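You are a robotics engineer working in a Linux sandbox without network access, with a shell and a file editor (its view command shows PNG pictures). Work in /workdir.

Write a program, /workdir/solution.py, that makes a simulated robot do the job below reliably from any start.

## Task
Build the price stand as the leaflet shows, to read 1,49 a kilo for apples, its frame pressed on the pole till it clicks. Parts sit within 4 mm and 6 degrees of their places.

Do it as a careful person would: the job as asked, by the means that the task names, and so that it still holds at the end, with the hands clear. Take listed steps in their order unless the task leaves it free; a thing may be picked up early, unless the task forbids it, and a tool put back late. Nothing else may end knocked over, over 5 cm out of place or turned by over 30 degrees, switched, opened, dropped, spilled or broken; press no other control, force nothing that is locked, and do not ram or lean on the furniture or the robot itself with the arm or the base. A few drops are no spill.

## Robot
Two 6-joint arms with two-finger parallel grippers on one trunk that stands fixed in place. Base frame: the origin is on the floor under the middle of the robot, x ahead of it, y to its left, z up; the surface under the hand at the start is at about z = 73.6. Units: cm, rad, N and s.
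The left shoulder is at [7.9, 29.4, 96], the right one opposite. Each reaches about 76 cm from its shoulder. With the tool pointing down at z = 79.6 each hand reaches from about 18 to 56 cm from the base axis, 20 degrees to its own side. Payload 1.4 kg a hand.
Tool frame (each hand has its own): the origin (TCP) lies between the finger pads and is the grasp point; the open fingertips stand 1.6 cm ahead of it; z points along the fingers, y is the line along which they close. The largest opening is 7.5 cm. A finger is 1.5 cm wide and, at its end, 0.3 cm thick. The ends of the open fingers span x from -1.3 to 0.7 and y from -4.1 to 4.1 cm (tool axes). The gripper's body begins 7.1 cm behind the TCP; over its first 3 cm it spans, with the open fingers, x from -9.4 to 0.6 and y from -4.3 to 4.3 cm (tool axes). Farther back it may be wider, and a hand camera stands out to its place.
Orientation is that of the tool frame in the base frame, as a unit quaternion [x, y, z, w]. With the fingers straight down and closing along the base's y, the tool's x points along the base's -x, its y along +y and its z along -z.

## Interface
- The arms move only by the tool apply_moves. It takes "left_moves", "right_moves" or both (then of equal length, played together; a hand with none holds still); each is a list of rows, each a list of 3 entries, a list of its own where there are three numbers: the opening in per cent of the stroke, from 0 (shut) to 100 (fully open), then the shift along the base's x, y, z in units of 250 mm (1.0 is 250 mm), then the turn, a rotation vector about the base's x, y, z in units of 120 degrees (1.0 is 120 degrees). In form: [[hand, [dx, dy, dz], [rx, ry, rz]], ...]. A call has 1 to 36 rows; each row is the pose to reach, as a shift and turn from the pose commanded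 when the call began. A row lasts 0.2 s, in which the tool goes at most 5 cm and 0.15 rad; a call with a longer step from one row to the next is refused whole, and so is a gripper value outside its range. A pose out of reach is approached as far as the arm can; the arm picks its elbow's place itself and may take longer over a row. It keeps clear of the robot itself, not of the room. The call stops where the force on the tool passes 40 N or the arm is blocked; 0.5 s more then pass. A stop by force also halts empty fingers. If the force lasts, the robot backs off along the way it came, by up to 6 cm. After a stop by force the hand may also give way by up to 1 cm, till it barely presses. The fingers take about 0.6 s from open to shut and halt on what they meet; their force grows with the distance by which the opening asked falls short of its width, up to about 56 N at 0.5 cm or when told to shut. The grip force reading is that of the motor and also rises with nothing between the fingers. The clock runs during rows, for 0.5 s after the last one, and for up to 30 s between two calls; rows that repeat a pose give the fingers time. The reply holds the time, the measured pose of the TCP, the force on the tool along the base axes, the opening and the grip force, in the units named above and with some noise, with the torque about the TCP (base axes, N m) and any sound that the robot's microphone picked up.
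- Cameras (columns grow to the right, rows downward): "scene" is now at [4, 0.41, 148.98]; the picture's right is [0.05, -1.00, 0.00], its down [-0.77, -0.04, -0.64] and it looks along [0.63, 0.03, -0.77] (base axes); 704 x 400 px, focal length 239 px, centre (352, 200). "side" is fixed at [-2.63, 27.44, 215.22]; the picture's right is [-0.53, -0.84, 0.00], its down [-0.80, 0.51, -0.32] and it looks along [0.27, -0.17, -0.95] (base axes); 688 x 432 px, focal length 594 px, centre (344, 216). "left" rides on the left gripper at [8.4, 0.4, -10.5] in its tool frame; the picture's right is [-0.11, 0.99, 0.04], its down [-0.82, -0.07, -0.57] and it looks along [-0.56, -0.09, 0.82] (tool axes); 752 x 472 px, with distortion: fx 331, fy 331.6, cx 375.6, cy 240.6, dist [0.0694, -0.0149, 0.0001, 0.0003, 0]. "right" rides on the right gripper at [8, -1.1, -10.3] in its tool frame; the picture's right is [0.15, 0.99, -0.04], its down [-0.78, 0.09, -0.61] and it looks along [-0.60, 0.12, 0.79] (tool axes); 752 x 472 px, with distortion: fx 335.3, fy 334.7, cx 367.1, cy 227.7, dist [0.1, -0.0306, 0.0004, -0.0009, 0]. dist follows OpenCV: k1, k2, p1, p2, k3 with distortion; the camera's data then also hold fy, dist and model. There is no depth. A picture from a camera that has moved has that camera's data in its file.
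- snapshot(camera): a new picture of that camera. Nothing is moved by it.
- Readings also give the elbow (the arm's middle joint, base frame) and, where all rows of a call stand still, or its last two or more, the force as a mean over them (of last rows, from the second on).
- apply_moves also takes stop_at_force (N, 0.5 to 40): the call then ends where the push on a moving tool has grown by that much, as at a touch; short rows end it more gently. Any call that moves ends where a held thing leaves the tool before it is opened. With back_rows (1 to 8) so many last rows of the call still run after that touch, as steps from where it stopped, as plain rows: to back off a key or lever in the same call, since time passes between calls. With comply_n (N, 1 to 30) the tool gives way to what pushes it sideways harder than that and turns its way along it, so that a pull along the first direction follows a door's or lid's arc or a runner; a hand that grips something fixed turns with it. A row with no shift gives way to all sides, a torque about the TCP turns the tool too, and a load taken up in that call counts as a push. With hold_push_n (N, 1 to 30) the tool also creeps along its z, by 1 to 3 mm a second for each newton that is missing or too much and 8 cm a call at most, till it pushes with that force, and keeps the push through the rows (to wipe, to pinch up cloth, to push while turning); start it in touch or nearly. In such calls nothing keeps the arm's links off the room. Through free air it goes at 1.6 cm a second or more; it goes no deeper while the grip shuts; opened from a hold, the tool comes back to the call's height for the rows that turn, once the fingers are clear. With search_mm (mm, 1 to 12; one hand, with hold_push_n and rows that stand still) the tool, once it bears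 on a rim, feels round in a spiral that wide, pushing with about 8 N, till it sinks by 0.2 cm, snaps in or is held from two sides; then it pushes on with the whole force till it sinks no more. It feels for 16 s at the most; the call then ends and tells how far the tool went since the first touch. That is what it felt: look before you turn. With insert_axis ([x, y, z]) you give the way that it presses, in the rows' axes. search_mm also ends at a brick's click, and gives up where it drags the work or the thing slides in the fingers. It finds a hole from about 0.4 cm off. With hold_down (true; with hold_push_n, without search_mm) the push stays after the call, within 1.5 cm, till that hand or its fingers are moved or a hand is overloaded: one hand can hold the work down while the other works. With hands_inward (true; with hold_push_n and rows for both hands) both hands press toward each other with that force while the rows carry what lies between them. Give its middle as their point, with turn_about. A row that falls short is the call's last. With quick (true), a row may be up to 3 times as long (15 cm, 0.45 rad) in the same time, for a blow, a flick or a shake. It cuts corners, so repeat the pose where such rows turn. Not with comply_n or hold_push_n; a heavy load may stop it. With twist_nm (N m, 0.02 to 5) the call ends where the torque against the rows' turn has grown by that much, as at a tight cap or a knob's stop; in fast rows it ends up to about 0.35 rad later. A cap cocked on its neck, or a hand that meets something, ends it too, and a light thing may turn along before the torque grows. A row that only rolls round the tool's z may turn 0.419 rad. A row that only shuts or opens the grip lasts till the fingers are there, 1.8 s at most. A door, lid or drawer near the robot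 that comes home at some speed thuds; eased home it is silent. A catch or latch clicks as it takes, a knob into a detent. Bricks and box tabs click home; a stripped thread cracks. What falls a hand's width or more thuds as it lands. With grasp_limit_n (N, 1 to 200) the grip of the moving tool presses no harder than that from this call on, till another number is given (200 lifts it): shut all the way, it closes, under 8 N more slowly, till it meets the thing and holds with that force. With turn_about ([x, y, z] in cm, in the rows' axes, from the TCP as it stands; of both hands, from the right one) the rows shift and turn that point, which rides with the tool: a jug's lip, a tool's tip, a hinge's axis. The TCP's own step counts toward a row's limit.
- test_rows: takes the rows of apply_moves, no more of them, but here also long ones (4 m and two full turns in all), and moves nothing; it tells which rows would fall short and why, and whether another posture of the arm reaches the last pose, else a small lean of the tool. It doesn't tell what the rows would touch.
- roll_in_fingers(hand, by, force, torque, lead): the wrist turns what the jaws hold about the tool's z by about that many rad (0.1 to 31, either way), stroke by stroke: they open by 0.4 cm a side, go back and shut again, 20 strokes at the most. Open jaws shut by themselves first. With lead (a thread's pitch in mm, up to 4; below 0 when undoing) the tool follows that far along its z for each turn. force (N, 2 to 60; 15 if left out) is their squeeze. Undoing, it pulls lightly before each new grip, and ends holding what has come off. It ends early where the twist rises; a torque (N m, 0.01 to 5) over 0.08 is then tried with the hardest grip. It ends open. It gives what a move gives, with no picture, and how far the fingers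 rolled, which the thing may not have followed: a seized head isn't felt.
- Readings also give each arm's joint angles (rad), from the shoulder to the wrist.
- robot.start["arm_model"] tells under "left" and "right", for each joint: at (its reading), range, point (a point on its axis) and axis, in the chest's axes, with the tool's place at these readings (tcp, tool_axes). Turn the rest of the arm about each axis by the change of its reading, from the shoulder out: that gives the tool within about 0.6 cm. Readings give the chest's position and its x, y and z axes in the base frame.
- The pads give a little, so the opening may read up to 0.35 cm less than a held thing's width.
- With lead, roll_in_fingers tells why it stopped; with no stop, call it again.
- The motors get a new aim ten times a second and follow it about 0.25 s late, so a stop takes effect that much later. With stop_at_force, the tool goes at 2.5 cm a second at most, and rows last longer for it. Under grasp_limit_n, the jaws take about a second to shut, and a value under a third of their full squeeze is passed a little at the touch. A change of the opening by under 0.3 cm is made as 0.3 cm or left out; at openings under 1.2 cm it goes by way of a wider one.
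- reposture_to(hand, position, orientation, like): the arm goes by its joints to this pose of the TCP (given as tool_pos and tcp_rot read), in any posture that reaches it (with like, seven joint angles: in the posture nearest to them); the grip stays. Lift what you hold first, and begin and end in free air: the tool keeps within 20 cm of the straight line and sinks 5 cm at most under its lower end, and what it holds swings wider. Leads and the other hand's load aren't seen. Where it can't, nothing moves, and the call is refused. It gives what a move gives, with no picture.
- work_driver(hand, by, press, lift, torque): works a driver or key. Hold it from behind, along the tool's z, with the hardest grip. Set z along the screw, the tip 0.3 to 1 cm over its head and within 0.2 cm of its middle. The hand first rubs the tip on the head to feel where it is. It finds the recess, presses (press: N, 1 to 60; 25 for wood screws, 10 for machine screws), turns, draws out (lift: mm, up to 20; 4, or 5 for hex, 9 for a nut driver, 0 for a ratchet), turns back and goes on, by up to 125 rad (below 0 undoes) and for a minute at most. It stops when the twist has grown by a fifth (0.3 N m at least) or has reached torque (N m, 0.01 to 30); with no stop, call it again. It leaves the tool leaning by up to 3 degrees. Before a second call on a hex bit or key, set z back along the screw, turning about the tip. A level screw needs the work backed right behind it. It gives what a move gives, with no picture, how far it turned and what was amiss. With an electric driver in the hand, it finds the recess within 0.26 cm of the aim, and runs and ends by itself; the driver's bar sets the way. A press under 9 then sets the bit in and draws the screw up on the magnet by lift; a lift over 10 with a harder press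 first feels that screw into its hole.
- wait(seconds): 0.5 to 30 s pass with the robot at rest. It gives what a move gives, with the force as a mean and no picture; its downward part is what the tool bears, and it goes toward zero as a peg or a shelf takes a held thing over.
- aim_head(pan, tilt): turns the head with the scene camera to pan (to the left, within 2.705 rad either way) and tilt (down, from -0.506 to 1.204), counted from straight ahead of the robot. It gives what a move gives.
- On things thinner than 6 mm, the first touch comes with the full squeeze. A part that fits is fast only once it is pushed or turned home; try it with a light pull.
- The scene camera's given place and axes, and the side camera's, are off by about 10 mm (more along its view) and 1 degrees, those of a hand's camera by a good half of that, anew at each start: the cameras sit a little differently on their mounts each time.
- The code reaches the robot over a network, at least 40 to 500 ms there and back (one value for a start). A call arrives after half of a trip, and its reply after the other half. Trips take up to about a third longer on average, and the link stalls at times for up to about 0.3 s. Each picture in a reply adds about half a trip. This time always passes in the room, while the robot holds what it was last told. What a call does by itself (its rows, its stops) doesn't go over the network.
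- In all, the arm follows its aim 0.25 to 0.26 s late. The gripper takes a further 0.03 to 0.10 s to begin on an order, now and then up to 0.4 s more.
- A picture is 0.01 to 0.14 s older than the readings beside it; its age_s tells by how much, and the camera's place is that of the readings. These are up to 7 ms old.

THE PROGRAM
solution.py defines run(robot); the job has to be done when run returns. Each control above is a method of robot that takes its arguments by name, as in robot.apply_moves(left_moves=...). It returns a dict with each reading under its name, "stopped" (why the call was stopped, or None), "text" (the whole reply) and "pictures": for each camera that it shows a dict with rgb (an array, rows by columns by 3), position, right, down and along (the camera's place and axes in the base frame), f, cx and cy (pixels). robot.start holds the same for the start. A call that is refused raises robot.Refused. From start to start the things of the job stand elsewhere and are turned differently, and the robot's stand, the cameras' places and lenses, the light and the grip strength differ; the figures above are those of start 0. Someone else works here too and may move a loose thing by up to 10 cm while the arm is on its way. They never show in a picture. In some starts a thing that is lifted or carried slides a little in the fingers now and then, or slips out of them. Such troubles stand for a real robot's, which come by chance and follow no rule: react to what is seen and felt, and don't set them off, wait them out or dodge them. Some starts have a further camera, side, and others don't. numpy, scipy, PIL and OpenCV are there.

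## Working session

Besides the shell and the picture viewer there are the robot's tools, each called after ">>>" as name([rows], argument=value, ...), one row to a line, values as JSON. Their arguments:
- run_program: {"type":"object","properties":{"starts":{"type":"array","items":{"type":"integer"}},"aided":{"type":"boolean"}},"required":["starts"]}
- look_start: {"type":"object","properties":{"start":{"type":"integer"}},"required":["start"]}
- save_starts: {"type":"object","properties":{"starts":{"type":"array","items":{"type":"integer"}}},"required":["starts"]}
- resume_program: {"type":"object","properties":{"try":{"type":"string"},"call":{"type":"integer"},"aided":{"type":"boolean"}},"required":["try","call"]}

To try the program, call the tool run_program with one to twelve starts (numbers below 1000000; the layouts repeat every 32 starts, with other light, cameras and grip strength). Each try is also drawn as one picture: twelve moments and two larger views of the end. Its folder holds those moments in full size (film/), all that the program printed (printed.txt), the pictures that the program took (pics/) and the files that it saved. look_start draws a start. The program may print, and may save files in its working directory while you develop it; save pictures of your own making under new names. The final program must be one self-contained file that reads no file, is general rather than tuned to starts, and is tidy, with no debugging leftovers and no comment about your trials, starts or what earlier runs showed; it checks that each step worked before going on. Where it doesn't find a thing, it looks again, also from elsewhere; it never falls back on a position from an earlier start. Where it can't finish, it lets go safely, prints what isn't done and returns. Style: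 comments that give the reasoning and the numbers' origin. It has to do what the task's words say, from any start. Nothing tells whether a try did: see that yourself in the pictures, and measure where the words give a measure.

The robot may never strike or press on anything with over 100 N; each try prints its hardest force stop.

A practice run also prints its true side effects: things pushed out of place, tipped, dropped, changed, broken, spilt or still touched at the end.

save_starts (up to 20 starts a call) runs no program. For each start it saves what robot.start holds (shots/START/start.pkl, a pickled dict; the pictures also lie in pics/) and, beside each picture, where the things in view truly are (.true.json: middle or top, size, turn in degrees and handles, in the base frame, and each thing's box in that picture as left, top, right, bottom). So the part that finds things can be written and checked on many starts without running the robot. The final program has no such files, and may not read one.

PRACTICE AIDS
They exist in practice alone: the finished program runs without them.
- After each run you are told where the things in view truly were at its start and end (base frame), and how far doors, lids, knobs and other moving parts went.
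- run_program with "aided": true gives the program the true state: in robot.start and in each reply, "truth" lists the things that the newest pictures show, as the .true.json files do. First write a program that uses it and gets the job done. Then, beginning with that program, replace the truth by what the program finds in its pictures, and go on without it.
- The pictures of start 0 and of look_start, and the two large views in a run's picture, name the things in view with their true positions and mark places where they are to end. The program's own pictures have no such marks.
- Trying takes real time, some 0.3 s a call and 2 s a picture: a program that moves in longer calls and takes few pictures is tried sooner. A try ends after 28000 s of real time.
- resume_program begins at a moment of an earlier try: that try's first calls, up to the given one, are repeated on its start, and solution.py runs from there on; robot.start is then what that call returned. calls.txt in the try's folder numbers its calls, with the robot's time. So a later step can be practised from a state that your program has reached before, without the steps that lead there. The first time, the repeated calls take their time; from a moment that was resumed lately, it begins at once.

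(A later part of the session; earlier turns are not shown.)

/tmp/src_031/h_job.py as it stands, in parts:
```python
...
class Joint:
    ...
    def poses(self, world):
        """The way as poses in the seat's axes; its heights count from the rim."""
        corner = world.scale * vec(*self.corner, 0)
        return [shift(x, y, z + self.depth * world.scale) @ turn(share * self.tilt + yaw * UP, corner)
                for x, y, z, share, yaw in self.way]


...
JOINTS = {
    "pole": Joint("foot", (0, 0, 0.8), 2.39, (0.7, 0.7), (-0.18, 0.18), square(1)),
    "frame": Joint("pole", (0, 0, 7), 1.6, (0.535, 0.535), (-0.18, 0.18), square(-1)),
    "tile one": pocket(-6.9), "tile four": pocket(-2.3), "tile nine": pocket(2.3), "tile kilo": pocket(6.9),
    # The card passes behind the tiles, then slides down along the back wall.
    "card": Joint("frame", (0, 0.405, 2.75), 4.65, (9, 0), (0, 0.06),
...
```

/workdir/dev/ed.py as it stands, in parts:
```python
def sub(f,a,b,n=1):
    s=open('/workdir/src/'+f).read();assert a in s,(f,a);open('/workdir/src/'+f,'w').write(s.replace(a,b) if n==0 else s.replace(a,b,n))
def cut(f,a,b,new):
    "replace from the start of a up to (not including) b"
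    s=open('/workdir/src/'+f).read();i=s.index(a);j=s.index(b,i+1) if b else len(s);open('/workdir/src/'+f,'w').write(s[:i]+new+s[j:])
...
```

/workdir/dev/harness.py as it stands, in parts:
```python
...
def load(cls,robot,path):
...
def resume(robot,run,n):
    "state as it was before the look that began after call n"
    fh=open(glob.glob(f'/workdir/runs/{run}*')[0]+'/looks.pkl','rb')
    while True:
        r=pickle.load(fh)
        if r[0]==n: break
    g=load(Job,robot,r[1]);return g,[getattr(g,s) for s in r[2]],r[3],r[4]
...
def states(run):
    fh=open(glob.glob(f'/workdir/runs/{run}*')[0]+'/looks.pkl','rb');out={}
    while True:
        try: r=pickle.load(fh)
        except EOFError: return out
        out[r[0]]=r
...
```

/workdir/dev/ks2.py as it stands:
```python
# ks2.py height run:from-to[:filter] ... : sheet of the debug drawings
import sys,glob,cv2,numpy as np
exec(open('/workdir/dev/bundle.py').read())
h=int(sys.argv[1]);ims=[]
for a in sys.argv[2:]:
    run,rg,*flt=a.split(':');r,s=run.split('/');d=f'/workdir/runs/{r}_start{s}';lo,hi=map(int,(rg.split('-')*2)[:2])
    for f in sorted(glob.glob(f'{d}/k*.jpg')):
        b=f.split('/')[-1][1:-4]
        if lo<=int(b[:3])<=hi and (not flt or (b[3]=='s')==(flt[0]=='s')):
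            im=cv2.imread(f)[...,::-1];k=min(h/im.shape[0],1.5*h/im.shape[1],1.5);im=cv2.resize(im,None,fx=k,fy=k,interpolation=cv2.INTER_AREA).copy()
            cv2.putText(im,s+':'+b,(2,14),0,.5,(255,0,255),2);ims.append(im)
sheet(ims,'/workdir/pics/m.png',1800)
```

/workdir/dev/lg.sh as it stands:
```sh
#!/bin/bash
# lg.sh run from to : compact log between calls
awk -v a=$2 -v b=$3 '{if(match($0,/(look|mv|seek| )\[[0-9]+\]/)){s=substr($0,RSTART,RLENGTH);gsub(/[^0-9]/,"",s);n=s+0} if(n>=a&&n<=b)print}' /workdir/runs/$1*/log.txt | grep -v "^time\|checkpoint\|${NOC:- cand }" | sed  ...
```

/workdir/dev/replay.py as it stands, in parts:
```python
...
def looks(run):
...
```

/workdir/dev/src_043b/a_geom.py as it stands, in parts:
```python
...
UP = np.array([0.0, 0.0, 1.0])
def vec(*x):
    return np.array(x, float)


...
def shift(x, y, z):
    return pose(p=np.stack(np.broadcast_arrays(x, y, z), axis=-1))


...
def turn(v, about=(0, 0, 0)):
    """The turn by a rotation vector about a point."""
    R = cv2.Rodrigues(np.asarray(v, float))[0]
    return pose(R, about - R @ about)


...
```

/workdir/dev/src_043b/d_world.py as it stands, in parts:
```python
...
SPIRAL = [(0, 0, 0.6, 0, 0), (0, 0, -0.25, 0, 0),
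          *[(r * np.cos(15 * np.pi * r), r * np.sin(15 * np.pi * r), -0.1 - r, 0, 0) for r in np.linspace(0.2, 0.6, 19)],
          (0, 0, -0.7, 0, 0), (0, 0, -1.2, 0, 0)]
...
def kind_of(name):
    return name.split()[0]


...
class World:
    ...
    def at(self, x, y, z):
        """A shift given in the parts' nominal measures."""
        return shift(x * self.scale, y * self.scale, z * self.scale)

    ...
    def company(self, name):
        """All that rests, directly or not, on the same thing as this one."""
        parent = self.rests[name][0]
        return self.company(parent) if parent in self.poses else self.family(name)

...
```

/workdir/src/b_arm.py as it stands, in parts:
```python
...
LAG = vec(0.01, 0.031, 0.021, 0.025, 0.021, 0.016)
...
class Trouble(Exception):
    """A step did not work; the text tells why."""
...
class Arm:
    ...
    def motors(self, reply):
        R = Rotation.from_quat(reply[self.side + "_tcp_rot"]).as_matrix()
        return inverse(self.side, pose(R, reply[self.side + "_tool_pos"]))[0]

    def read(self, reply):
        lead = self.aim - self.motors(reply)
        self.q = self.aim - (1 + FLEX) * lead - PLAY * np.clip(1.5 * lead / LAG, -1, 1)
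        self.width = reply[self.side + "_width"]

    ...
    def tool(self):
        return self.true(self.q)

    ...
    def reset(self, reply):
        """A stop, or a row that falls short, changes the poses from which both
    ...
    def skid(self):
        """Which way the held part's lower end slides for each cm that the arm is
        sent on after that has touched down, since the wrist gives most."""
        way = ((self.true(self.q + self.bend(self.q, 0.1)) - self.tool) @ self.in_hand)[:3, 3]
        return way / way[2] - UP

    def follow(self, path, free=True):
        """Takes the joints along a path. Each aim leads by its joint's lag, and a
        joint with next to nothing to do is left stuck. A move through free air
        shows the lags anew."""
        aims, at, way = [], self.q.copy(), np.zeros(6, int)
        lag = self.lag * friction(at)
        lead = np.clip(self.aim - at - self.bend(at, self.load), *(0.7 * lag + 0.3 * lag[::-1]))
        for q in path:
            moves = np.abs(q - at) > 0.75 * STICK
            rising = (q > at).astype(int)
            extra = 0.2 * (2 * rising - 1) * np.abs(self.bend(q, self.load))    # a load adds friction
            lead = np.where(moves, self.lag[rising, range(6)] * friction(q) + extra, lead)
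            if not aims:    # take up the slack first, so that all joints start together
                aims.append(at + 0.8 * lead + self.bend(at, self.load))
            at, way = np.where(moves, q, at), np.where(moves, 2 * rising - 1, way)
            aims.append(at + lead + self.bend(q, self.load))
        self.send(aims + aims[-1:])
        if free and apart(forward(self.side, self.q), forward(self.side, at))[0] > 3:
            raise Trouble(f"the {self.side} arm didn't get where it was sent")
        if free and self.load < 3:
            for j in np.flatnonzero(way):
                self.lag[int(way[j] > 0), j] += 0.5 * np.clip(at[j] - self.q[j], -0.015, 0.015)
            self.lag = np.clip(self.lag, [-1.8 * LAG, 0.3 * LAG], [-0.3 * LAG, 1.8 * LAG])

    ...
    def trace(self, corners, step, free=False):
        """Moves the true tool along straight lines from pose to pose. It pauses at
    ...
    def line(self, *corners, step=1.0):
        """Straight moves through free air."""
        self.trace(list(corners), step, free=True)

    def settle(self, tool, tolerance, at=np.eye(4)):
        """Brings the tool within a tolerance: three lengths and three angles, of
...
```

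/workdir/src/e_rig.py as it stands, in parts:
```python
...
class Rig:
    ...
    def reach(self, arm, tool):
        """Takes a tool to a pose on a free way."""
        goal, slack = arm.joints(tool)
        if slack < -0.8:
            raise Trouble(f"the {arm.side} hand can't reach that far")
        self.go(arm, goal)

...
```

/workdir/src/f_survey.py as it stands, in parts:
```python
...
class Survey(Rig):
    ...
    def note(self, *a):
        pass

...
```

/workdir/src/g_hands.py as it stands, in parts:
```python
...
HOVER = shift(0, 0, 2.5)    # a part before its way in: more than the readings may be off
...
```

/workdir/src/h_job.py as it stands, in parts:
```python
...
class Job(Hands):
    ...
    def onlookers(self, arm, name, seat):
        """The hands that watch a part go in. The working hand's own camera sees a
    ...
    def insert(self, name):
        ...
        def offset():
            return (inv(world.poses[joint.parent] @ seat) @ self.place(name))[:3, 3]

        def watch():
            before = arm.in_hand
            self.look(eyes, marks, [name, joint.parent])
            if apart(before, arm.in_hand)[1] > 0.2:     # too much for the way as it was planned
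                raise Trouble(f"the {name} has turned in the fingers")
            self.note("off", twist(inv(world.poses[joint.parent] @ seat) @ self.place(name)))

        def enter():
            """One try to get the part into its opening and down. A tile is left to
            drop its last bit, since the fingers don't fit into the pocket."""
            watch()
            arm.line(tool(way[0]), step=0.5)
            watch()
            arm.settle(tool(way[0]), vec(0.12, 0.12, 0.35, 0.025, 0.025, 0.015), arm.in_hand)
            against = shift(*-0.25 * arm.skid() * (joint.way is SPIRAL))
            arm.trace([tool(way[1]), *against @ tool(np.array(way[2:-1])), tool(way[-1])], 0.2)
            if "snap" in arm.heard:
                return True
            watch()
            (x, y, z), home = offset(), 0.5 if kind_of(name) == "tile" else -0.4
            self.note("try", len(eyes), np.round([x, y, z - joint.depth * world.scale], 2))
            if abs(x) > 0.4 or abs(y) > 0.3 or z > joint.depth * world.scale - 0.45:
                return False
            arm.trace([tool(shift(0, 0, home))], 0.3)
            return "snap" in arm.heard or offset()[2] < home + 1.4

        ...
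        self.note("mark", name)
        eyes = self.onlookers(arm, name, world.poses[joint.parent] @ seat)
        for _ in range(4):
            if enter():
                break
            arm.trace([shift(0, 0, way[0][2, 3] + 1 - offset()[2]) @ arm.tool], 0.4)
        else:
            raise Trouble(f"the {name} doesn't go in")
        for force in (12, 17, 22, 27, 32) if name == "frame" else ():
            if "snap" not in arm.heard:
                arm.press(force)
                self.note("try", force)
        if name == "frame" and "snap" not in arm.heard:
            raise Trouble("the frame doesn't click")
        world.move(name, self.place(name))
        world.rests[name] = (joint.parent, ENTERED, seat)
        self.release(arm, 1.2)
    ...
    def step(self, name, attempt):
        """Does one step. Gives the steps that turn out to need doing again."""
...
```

```bash
cd /workdir && cat > /tmp/e.py <<'E'
exec(open('/workdir/dev/ed.py').read())
sub('b_arm.py','+= 0.5 * np.clip(at[j]','+= 0.25 * np.clip(at[j]')
sub('b_arm.py','[-1.8 * LAG, 0.3 * LAG], [-0.3 * LAG, 1.8 * LAG]','[-1.7 * LAG, 0.4 * LAG], [-0.4 * LAG, 1.7 * LAG]')
cut('h_job.py','''        def enter():''','''        for force in (12''','''        def down():
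            return "snap" in arm.heard or offset()[2] < home + 1.4

        def enter(bias):
            """One try to get the part into its opening and down."""
            watch()
            arm.line(tool(way[0]), step=0.5)
            watch()
            arm.settle(tool(way[0]), vec(0.12, 0.12, 0.35, 0.025, 0.025, 0.015), arm.in_hand)
            against = shift(*peg * (bias - 0.25 * arm.skid()))
            arm.trace([tool(shift(*peg * bias) @ way[1]), *against @ tool(np.array(way[2:-1])), tool(way[-1])], 0.2)
            if "snap" in arm.heard:
                return True
            watch()
            x, y, z = offset()
            self.note("try", len(eyes), np.round([x, y, z - joint.depth * world.scale], 2))
            if abs(x) > 0.4 or abs(y) > 0.3 or z > joint.depth * world.scale - 0.45:
                return False
            arm.trace([tool(shift(0, 0, home))], 0.3)
            if peg and not down():      # askew, it wedges; rocking frees it
                arm.trace([tool(turn(0.05 * side, joint.depth * UP) @ shift(0, 0, home)) for side in ROUND], 0.3)
            return down()

        self.reach(arm, tool(HOVER @ way[0]))
        self.note("mark", name)
        eyes, bias = self.onlookers(arm, name, world.poses[joint.parent] @ seat), np.zeros(3)
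        for _ in range(4):
            if enter(bias):
                break
            bias = -0.25 * offset() * [1, 1, 0]     # or it would miss the same way again
            arm.trace([shift(0, 0, way[0][2, 3] + 1 - offset()[2]) @ arm.tool], 0.4)
        else:
            raise Trouble(f"the {name} doesn't go in")
''')
E
sed -n '/def skid/,/return way/p' src/b_arm.py; cat dev/x_8.py; grep checkpoint runs/046_start426/log.txt | head -5;  grep checkpoint runs/046_start433/log.txt | tr '\n' ' '; sed -n 1,115p src/a_geom.py | grep -A8 "def turn\|def straight"
```

```text
    def skid(self):
        """Which way the held part's lower end slides for each cm that the arm is
        sent on after that has touched down, since the wrist gives most."""
        way = ((self.true(self.q + self.bend(self.q, 0.1)) - self.tool) @ self.in_hand)[:3, 3]
        return way / way[2] - UP
def square(sign):
    return [(sign * x, sign * x, z, share, 0) for x, z, share in
            ((-0.4, 0.6, 1), (-0.4, -0.45, 1), (0.7, -0.55, 1), (0.4, -0.9, 0), (0, -1.1, 0))]
def run(robot):
    g=checkpoint(robot,'033*/state_pole.pkl');w=g.world;name='pole';arm=g.holder(name);arm.lag=np.array([-LAG,LAG])
    t=np.linspace(0,1,19)
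    spiral=[(0,0,.5,0,0),(0,0,-.25,0,0)]+[(r*np.cos(a),r*np.sin(a),z,0,0) for r,a,z in zip(.2+.4*t,6*np.pi*t,-.3-.35*t)]+[(0,0,-.7,0,0),(0,0,-1.1,0,0)]
    J=dict(tilt=Joint("foot",(0,0,.8),2.39,tilt=(-.18,.18),way=square(1)),spiral=Joint("foot",(0,0,.8),2.39,way=spiral))
    J['tilt'].corner=vec(.7,.7,0)
    S=g.seats(name);seat=S[np.argmin(apart(w.poses['foot']@S,g.place('pole'))[1])];marks=['foot','pole']
    tool=lambda M:w.poses['foot']@seat@M@inv(arm.in_hand)
    eyes=g.onlookers(arm,name,w.poses['foot']@seat)
    def rel():
        g.look(eyes,marks,[name]);return deg(twist(inv(w.poses['foot']@seat)@g.place('pole')))
    rel()
    for k in ['spiral','tilt']*4:
        way=J[k].poses(w.scale)
        arm.line(tool(shift(0,0,.3)@way[0]),.5);rel()
        arm.settle(tool(way[0]),vec(0.12, 0.12, 0.35, 0.025, 0.025, 0.015),arm.in_hand)
        arm.trace([tool(M) for M in way[1:]],.2);o=rel();print('RES',k,o,w.poses['foot'][:2,3])
        arm.trace([shift(0,0,3.5-o[2])@arm.tool],.4)
== checkpoint before_survey at call 0
== checkpoint before_foot at call 10
== checkpoint before_pole at call 29
== checkpoint pole at call 40
== checkpoint before_pole at call 99
== checkpoint before_survey at call 0 == checkpoint before_foot at call 10 == checkpoint before_pole at call 28 == checkpoint pole at call 39 == checkpoint before_frame at call 76 == checkpoint frame at call 113 == checkpoint before_frame at call 170 == checkpoint frame at call 179 == checkpoint before_one at call 203 == checkpoint one at call 215 == checkpoint before_four at call 233 == checkpoint four at call 244 == checkpoint before_nine at call 262 == checkpoint nine at call 277 == checkpoint before_kilo at call 299 == checkpoint kilo at call 311 == checkpoint before_card at call 333 == checkpoint before_card at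 call 336 == checkpoint before_card at call 363 == checkpoint before_card at call 378 == checkpoint before_card at call 393 == checkpoint before_card at call 408 == checkpoint before_card at call 423 == checkpoint end at call 440 def turn(v, about=(0, 0, 0)):
    """The turn by a rotation vector about a point."""
    R = cv2.Rodrigues(np.asarray(v, float))[0]
    return pose(R, about - R @ about)


def inv(M):
    R = np.swapaxes(M[..., :3, :3], -1, -2)
    return pose(R, -(R @ M[..., :3, 3:])[..., 0])
--
def straight(A, B, step=1.0):
    """Poses on the straight way from A to B, about `step` apart, without A."""
    distance, angle = apart(A, B)
    n = int(max(distance, 25 * angle) / step) + 1
    return np.array([A @ untwist(twist(inv(A) @ B) * k / n) for k in range(1, n + 1)])


def yaw_of(M):
    return np.arctan2(M[..., 1, 0], M[..., 0, 0])
```

```bash
cd /workdir && python3 - <<'E'
s=open('/tmp/e.py').read()
s=s.replace("def enter(bias):","def enter(way):").replace("against = shift(*peg * (bias - 0.25 * arm.skid()))","against = shift(*-0.25 * peg * arm.skid())").replace("tool(shift(*peg * bias) @ way[1]), *against @ tool(np.array(way[2:-1]))","tool(way[1]), *against @ tool(way[2:-1])")
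s=s.replace("if enter(bias):","if enter(shift(*bias) @ way):").replace("bias = -0.25 * offset() * [1, 1, 0]     # or it would","bias = -0.25 * peg * offset() * [1, 1, 0]       # or it would")
s+='''
sub('h_job.py',"""        marks, way = world.company("foot") + [name], joint.poses(world.scale)
""","""        marks, way, peg = world.company("foot") + [name], joint.poses(world.scale), joint.way is SPIRAL
        home = 0.5 if kind_of(name) == "tile" else -0.4     # a tile drops its last bit: the fingers don't fit into its pocket
""")
sub('h_job.py',"""ENTERED = (0.04, 0.04, 0.6, 0.02, 0.02, 0.025)
""","""ENTERED = (0.04, 0.04, 0.6, 0.02, 0.02, 0.025)
ROUND = np.array([(1, 0, 0), (0, 1, 0), (-1, 0, 0), (0, -1, 0), (1, 0, 0), (0, 0, 0)])
""")
'''
exec(s)
E
cat > dev/x_go.py <<'E'
def run(robot):
    import re
    best=None
    for path in sorted(glob.glob('/workdir/runs/'+open('/workdir/dev/resume.txt').read().strip()+'*/looks.pkl')):
        for n,r in states(path.split('/')[-2]).items():
            d=pickle.loads(r[1])[1]
            e=max(np.abs(a.motors(robot.start)-a.q).max() for a in d['arms'])
            if best is None or e<best[0]: best=(e,path,r)
    g=load(Job,robot,best[2][1]);print(best[:2],best[2][0])
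    for a in g.arms: a.reset(robot.start)
    w=g.world;todo=[n for n in list(JOINTS)[1:] if w.rests[n][2] is None][:1]
    for k in range(3):
        try: g.note('=====',todo[0]);g.step(todo[0],k);break
        except Trouble as t: print('Trouble with the x:',t)
    print('calls',g.robot.n)
E
echo 046 > dev/resume.txt; dev/build.sh dev/harness.py dev/x_go.py dev/quiet.py
```

```text
2397 solution.py
```

>>> resume_program(try="046_start433", call=333)

```text
start 433: the program ran to its end; ended at 1284 s after 101 calls; force stops 0; side effects: none; picture: runs/047_start433/film.png
truly, at the start (base frame, cm): price stand foot middle [45.1, 5.5, 75.8], turned -105.0 degrees; square pole middle [57.1, 21.4, 79.5], turned 1.0 degrees; figure one tile middle [39.4, -24.4, 78.1], turned -64.0 degrees; figure four tile middle [46.6, -20.9, 78.1], turned -64.0 degrees; figure nine tile middle [33.1, -11.3, 78.1], turned -64.0 degrees; kilo tile middle [40.4, -7.8, 78.1], turned -64.0 degrees; apple card middle [63.0, 35.3, 81.5], turned -96.0 degrees; price frame middle [48.0, 32.5, 75.9], turned -120.0 degrees; figure seven tile middle [36.2, -17.8, 78.1], turned -64.0 degrees; figure six tile middle [43.5, -14.4, 78.1], turned -64.0 degrees; tile rack middle [40.0, -16.0, 75.6], turned -64.0 degrees; parts board middle [58.2, 32.7, 75.9], turned -96.0 degrees
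truly, at the end (base frame, cm): price stand foot middle [49.1, 2.3, 75.8], turned -116.0 degrees; square pole middle [49.0, 2.3, 79.3], turned -27.0 degrees; figure one tile middle [42.6, 4.9, 87.8], turned -26.0 degrees; figure four tile middle [46.7, 2.9, 87.8], turned -26.0 degrees; figure nine tile middle [50.8, 0.8, 87.8], turned -26.0 degrees; kilo tile middle [55.0, -1.2, 87.8], turned -27.0 degrees; apple card middle [49.2, 2.6, 91.2], turned -27.0 degrees; price frame middle [49.0, 2.3, 85.8], turned -26.0 degrees; figure six tile middle [43.5, -14.4, 78.1], turned -64.0 degrees; figure seven tile middle [36.5, -17.8, 78.1], turned -64.0 degrees; tile rack middle [40.0, -16.1, 75.6], turned -64.0 degrees; leaflet middle [76.9, 2.9, 87.5], turned -87.0 degrees; parts board middle [57.4, 33.9, 75.9], turned -112.0 degrees
```

```bash
cd /workdir && dev/lg.sh 047_start433 0 999 170 | grep -v "settle" | cut -c1-150 | head -90
```

```text
(np.float64(0.007977799558702037), '/workdir/runs/046_start433/looks.pkl') 331
===== card
 mv[334] r travel 51.7 miss [0.0 0.1 -0.0] F [2.9, -2.7, 2.6]
 mv[335] l travel 31.9 miss [-0.1 0.0 -0.2] F [-5.3, 1.5, -1.3]
 look[336] l S[0.6] board:0.8 card:0.6 dl[0.2 -0.3 0.0 0.0 -0.3 -0.1] d_card[-0.0 -0.1 -0.0 -1.7 -0.0 1.4]
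 mv[337] l trace 2.6 miss [-0.2 0.0 -0.0] F [0.5, -1.5, 1.8]
 look[338] l S[0.6] board:0.7 card:0.6 dl[0.0 -0.0 0.0 -0. -0.0 -0.0] d_card[-0.0 0.0 0. -0.0 0.5 0.1]
 mv[344] l trace 3.5 miss [-0.5 0.1 -0.5] F [-2.5, 0.7, 0.5]
 look[345] l S[0.61, 0.6] board:0.7 card:0.6 dl[-0.0 0.0 -0.0 0.0 0.0 -0.0] d_card[-0.1 0.0 0. 0.7 0.6 -0.4]
 mv[348] l grip 0.0 miss [-0.0 0.0 -0.0] F [-2.7, 0.9, 0.1] w0.32
 mv[350] l trace 5.5 miss [0.0 -0.0 0.3] F [-0.8, 0.7, -2.5]
 look[351] l S[0.8] card:0.9 board:0.2 dl[-0.1 -0.0 -0.0 0.0 -0.3 -0.0] d_card[-0.3 0.0 0.1 0.0 2.1 -0.0]
 mv[352] l travel 26.7 miss [-0.0 -0.0 0.3] F [2.7, 0.2, 0.4]
 look[353] l S[0.7] card:0.8 dl[0. -0. -0. 0. 0. -0.] d_card[0.2 -0.0 -0.0 -0.1 -0.5 -0.0]
 mv[355] r travel 62.9 miss [-0.1 -0.1 0.0] F [0.5, -0.1, 1.6]
 look[357] r+l S[0.7] card:0.82/0.8 dr[0.0 0.2 0.0 -0.7 0.3 0.1] dl[0.1 -0.2 0. 0.2 -0.1 -0.1] d_card[0.1 0.3 -0.1 0.3 0.1 -0.1]
 mv[358] r trace 2.5 miss [-0.3 -0.1 -0.5] F [-2.2, -3.7, -0.5]
 look[360] r+l S[0.7] card:0.77/0.8 dr[-0.0 -0. -0.0 -0.0 -0.0 -0.0] dl[-0.0 0. 0. -0.0 0. 0.0] d_card[0.3 -0.0 0.0 0.0 -1.0 -0.0]
 mv[363] r trace 3.6 miss [-0.1 -0.1 0.1] F [-2.0, -3.2, -1.7]
 look[365] r+l S[0.8] card:0.84/0.8 dr[0. 0.0 0. -0.2 0.0 -0.0] dl[0. -0.0 0. -0.0 -0.0 0.] d_card[-0.0 0.0 -0.0 -0.0 1.1 -0.0]
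 mv[366] r grip 0.0 miss [-0.0 0.0 -0.0] F [-0.6, -1.1, 0.1] w0.32
 mv[368] l grip 0.0 miss [-0.0 0.0 0.0] F [2.9, 0.3, 1.0] w0.32
 mv[370] l grip 0.0 miss [-0. -0.0 -0.0] F [1.5, 0.7, 0.7] w2.81
 mv[372] l trace 5.0 miss [-0.0 0.0 -0.4] F [-0.2, -0.9, -1.8]
 look[373] r S[0.7] card:0.7 dr[-0. -0. 0. -0. 0. 0.] d_card[0.0 -0. -0.0 -0.2 -0.5 0.2]
 mv[375] r travel 18.5 miss [-0.1 0.1 0.2] F [-3.3, -1.0, -0.5]
 look[376] r S[0.7] card:0.8 dr[-0. 0. -0. 0. 0. -0.] d_card[0.0 -0.0 -0.0 -0.0 -0.5 -0.1]
 mv[377] l travel 17.1 miss [-0.1 -0.0 -0.0] F [1.1, 1.2, 1.6]
 look[379] l+r S[0.7] card:0.72/0.8 dl[0.2 0.0 0.2 0.1 0.1 0.0] dr[0. 0.0 0.3 -0.2 -0.1 0.2] d_card[0.0 -0.0 0.3 0.1 -0.5 0.2]
 mv[380] l trace 2.1 miss [-0.0 -0.0 -0.0] F [-3.1, 0.7, 1.4]
 look[382] l+r S[0.6] card:0.70/0.7 dl[0.0 -0.0 0.0 -0.0 -0.1 -0.1] dr[-0. -0. 0.0 -0.0 -0.1 -0.0] d_card[-0.1 -0.0 0.1 -0.1 4.2 0.1]
 mv[385] l trace 3.6 miss [-0.0 -0.0 0.0] F [-2.9, 0.9, 1.8]
 look[387] l+r S[0.7] card:0.90/0.8 dl[0.0 0.0 0.0 -0.0 -0.2 0.1] dr[0. 0.0 0.0 0.0 -0.0 0.0] d_card[-0.0 -0. -0.0 -0.0 -0.5 0.0]
 mv[388] l grip 0.0 miss [0.1 -0.0 0.] F [0.3, 1.8, 0.1] w0.32
 mv[390] r grip 0.0 miss [0.1 0. 0.1] F [0.1, -0.9, 0.4] w0.32
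 mv[392] r grip 0.0 miss [0.0 -0.0 -0.] F [-1.8, -0.7, 1.0] w2.81
 mv[394] r trace 5.0 miss [-0.0 0.0 0.1] F [2.8, 0.7, -1.3]
 look[395] l S[0.7] card:0.9 dl[-0. 0. 0. -0. -0. 0.] d_card[-0.1 0.0 0.1 0.3 0.1 -0.1]
 mv[396] r travel 50.4 miss [0.1 0.0 -0.1] F [0.6, 0.2, -1.5]
 mv[397] l travel 7.5 miss [0.0 0.1 0.3] F [-0.2, -0.4, -2.2]
 mv[398] r travel 48.2 miss [-0.0 -0.1 0.1] F [0.3, -1.2, -1.8]
 look[400] l+r S[0.52, 0.5] foot:0.86/0.0 pole:0.79/0.0 frame:0.66/0.0 nine:0.58/0.1 one:0.67/0.0 kilo:0.59/0.0 four:0.65/0.0 card:0.84/0.6 dl[0.1 0.2
off [-0.5 0.8 10.1 -0.7 -0.4 0.7]
 mv[401] l trace 3.0 miss [0.1 0.1 0.1] F [-5.8, 3.3, -2.7]
 look[403] l+r S[0.6] foot:0.87/0.0 pole:0.77/0.0 frame:0.66/0.7 nine:0.58/0.0 one:0.62/0.0 kilo:0.58/0.0 four:0.56/0.0 card:0.74/0.6 dl[0. 0.0 0.0 0.
off [-0.7 0.1 7.3 -1.0 4.8 0.0]
 mv[406] l trace 5.2 miss [0.1 -0.2 0.2] F [0.2, 0.1, 1.1]
 look[408] l+r S[0.6] foot:0.87/0.0 pole:0.75/0.0 frame:0.63/0.6 nine:0.66/0.0 one:0.71/0.1 kilo:0.52/0.0 four:0.69/0.7 card:0.69/0.7 dl[-0.1 -0.0 -0.
off [0.2 0.0 2.1 -0.0 -2.3 0.4]
try 2 [0.2 0.0 -2.6]
 mv[409] l trace 2.5 miss [-0.0 0.0 2.5] F [-4.5, 4.0, 8.8]
 mv[410] l trace 6.2 miss [-0.0 0.0 0.1] F [-5.3, 2.5, -3.2]
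 look[412] l+r S[0.6] foot:0.86/0.0 pole:0.76/0.0 frame:0.64/0.5 nine:0.60/0.0 one:0.67/0.0 kilo:0.63/0.0 four:0.58/0.0 card:0.71/0.8 dl[-0.1 0.0 -0.1
off [0.4 0.0 8.7 -0.2 -1.3 -0.1]
 mv[413] l trace 1.4 miss [-0.1 -0.2 0.1] F [-4.4, 2.9, -2.9]
 look[415] l+r S[0.6] foot:0.85/0.0 pole:0.77/0.0 frame:0.64/0.7 nine:0.57/0.0 one:0.66/0.0 kilo:0.58/0.0 four:0.58/0.0 card:0.70/0.7 dl[0.0 0.0 0.0 0
off [-0.8 -0.1 7.4 -0.0 5.1 0.1]
 mv[422] l trace 5.2 miss [0.1 -0.1 0.5] F [-1.6, 0.5, 2.4]
 look[424] l+r S[0.6] foot:0.85/0.0 pole:0.71/0.0 frame:0.63/0.7 nine:0.65/0.0 one:0.71/0.0 kilo:0.54/0.0 four:0.68/0.7 card:0.67/0.9 dl[0.0 -0.0 -0.0
off [0.2 0.0 2.4 -0.0 -3.0 0.3]
try 2 [0.2 0.0 -2.2]
 mv[425] l trace 2.8 miss [-0.1 -0.1 0.1] F [-2.1, 2.1, -1.4]
 mv[426] l grip 0.0 miss [0.1 0.1 0.0] F [-2.7, 2.0, -1.9] w0.32
 mv[428] l grip 0.0 miss [-0.0 -0.0 0.] F [-0.8, 1.5, -0.2] w1.51
 mv[430] l trace 5.0 miss [0. 0.1 -0.0] F [4.3, -2.9, 1.1]
 look[432] l+r S[0.6] foot:0.00/0.8 pole:0.00/0.7 frame:0.84/0.6 card:0.60/0.6 nine:0.57/0.6 one:0.38/0.7 kilo:0.00/0.5 four:0.79/0.6 dl[-0.0 -0.1 -0.
height -0.22
calls 432
```

>>> resume_program(try="046_start426", call=43)

```text
start 426: the program ran to its end; ended at 184 s after 26 calls; force stops 0; side effects: none; picture: runs/048_start426/film.png
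truly, at the start (base frame, cm): price stand foot middle [58.2, 8.3, 76.2], turned 134.0 degrees; square pole middle [47.2, 24.1, 80.1], turned -110.0 degrees; figure one tile middle [43.9, -26.1, 78.6], turned -79.0 degrees; figure four tile middle [51.8, -24.6, 78.6], turned -79.0 degrees; figure nine tile middle [41.1, -11.5, 78.6], turned -79.0 degrees; kilo tile middle [49.3, -9.9, 78.6], turned -79.0 degrees; apple card middle [55.3, 37.4, 82.1], turned -104.0 degrees; price frame middle [34.9, 24.9, 75.7], turned -108.0 degrees; figure seven tile middle [42.5, -18.8, 78.6], turned -79.0 degrees; tile rack middle [46.5, -18.0, 76.0], turned -79.0 degrees; figure six tile middle [50.7, -17.2, 78.6], turned -79.0 degrees; parts board middle [50.0, 35.5, 76.3], turned -104.0 degrees
truly, at the end (base frame, cm): price stand foot middle [32.1, 2.5, 76.2], turned 84.0 degrees; square pole middle [32.1, 2.6, 79.9], turned -96.0 degrees; figure one tile middle [43.9, -26.1, 78.6], turned -79.0 degrees; figure four tile middle [51.8, -24.6, 78.6], turned -79.0 degrees; figure nine tile middle [41.1, -11.5, 78.6], turned -79.0 degrees; kilo tile middle [49.3, -9.9, 78.6], turned -79.0 degrees; apple card middle [55.3, 37.4, 82.1], turned -104.0 degrees; price frame middle [34.9, 24.9, 75.7], turned -108.0 degrees; figure seven tile middle [42.5, -18.8, 78.6], turned -79.0 degrees; tile rack middle [46.5, -18.0, 76.0], turned -79.0 degrees; figure six tile middle [50.7, -17.2, 78.6], turned -79.0 degrees; parts board middle [50.0, 35.5, 76.3], turned -104.0 degrees
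```

```bash
cd /workdir && dev/lg.sh 048_start426 0 999 170 | grep -v "settle" | cut -c1-120 | head -40; python3 dev/ks2.py 480 047/433:351-351 047/433:400-400 047/433:408-408
```

```text
(np.float64(0.005603217780746239), '/workdir/runs/046_start426/looks.pkl') 41
===== pole
 mv[44] r travel 45.5 miss [-0. 0.1 -0.4] F [0.9, 0.7, -2.2]
 mv[45] l travel 0.5 miss [-0.1 -0.0 -0.1] F [2.9, -1.5, 0.4]
 mv[46] r travel 45.5 miss [0.1 0.0 0.0] F [1.9, 1.0, 1.7]
 look[48] l+r S[0.6] foot:0.92/0.9 pole:0.71/0.7 dl[0.0 -0.0 0.0 -1.0 -0.4 -0.5] dr[0.6 -0.0 -0.0 0.1 -0. 0.5] d_pole[-0
off [0.0 -0.4 5.5 1.0 0.9 -0.2]
 mv[49] l trace 2.5 miss [0.0 0.1 -0.0] F [-0.3, -0.2, 1.0]
 look[51] l+r S[0.7] foot:0.91/0.9 pole:0.76/0.7 dl[0.0 0.0 0.0 0.1 0.1 0.0] dr[0. -0.0 0. 0.0 -0.0 -0.0] d_pole[0. -0.0
off [-0.1 -0.0 2.9 -0.6 0.1 -0.0]
 mv[57] l trace 1.7 miss [-0.1 -0.0 -0.0] F [-2.8, 3.0, 0.5]
 look[59] l+r S[0.6] foot:0.90/0.9 pole:0.57/0.7 dl[-0.0 0.0 0.0 0.0 -0.0 -0.0] dr[0.0 0.0 -0.0 -0.0 0.0 0.0] d_pole[-0.
off [-0.0 -0.0 1.2 -0.1 0.0 -0.0]
try 2 [-0.0 -0.0 -1.2]
 mv[60] l trace 1.7 miss [0.0 -0.0 0.4] F [0.4, 0.1, 3.9]
 mv[61] l grip 0.0 miss [0.0 0.0 -0.0] F [-0.6, 0.2, 3.5] w1.34
 mv[63] l grip 0.0 miss [-0.0 -0.0 -0.] F [-0.5, 1.0, -0.3] w2.54
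 mv[65] l trace 5.0 miss [-0.0 0.0 -0.0] F [0.7, 0.0, -2.4]
 look[67] l+r S[0.7] foot:0.92/0.9 pole:0.70/0.7 dl[0.0 -0.0 -0.0 -0.0 0.1 0.0] dr[-0.0 -0.0 0.0 0.0 -0.0 -0.0] d_pole[-
height -0.03
calls 67
```

View /workdir/pics/m.png

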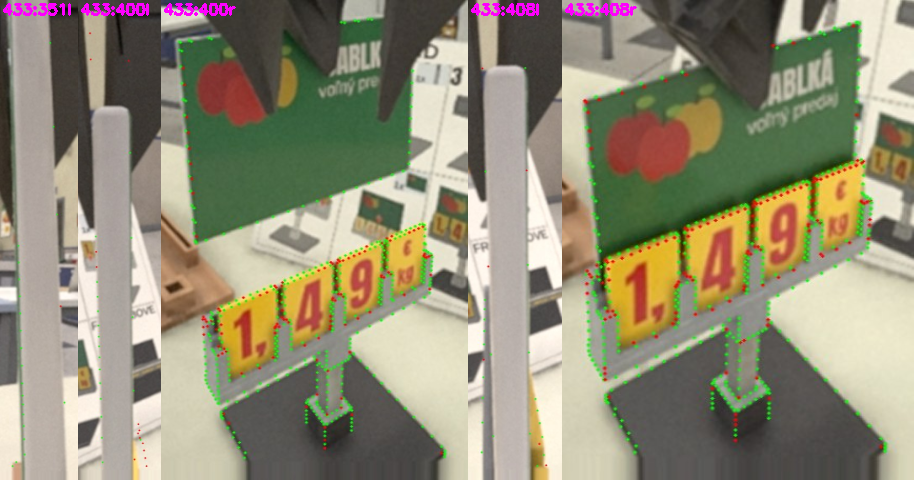

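```bash
cd /workdir && cat > /tmp/e.py <<'E'
exec(open('/workdir/dev/ed.py').read())
cut('h_job.py','''            arm.trace([tool(shift(0, 0, home))], 0.3)''','''            return down()''','''            arm.trace([tool(shift(0, 0, max(z, home))), tool(shift(0, 0, home))], 0.3)
            if not down():      # askew, it wedges; rocking by 3 degrees frees it
                self.note("try", "rock")
                arm.trace([tool(turn(0.05 * side * [peg, 1, 0], joint.depth * UP) @ shift(0, 0, home)) for side in ROUND], 0.3)
''')
E
python3 /tmp/e.py; dev/build.sh dev/harness.py dev/quiet.py
```

```text
2383 solution.py
```

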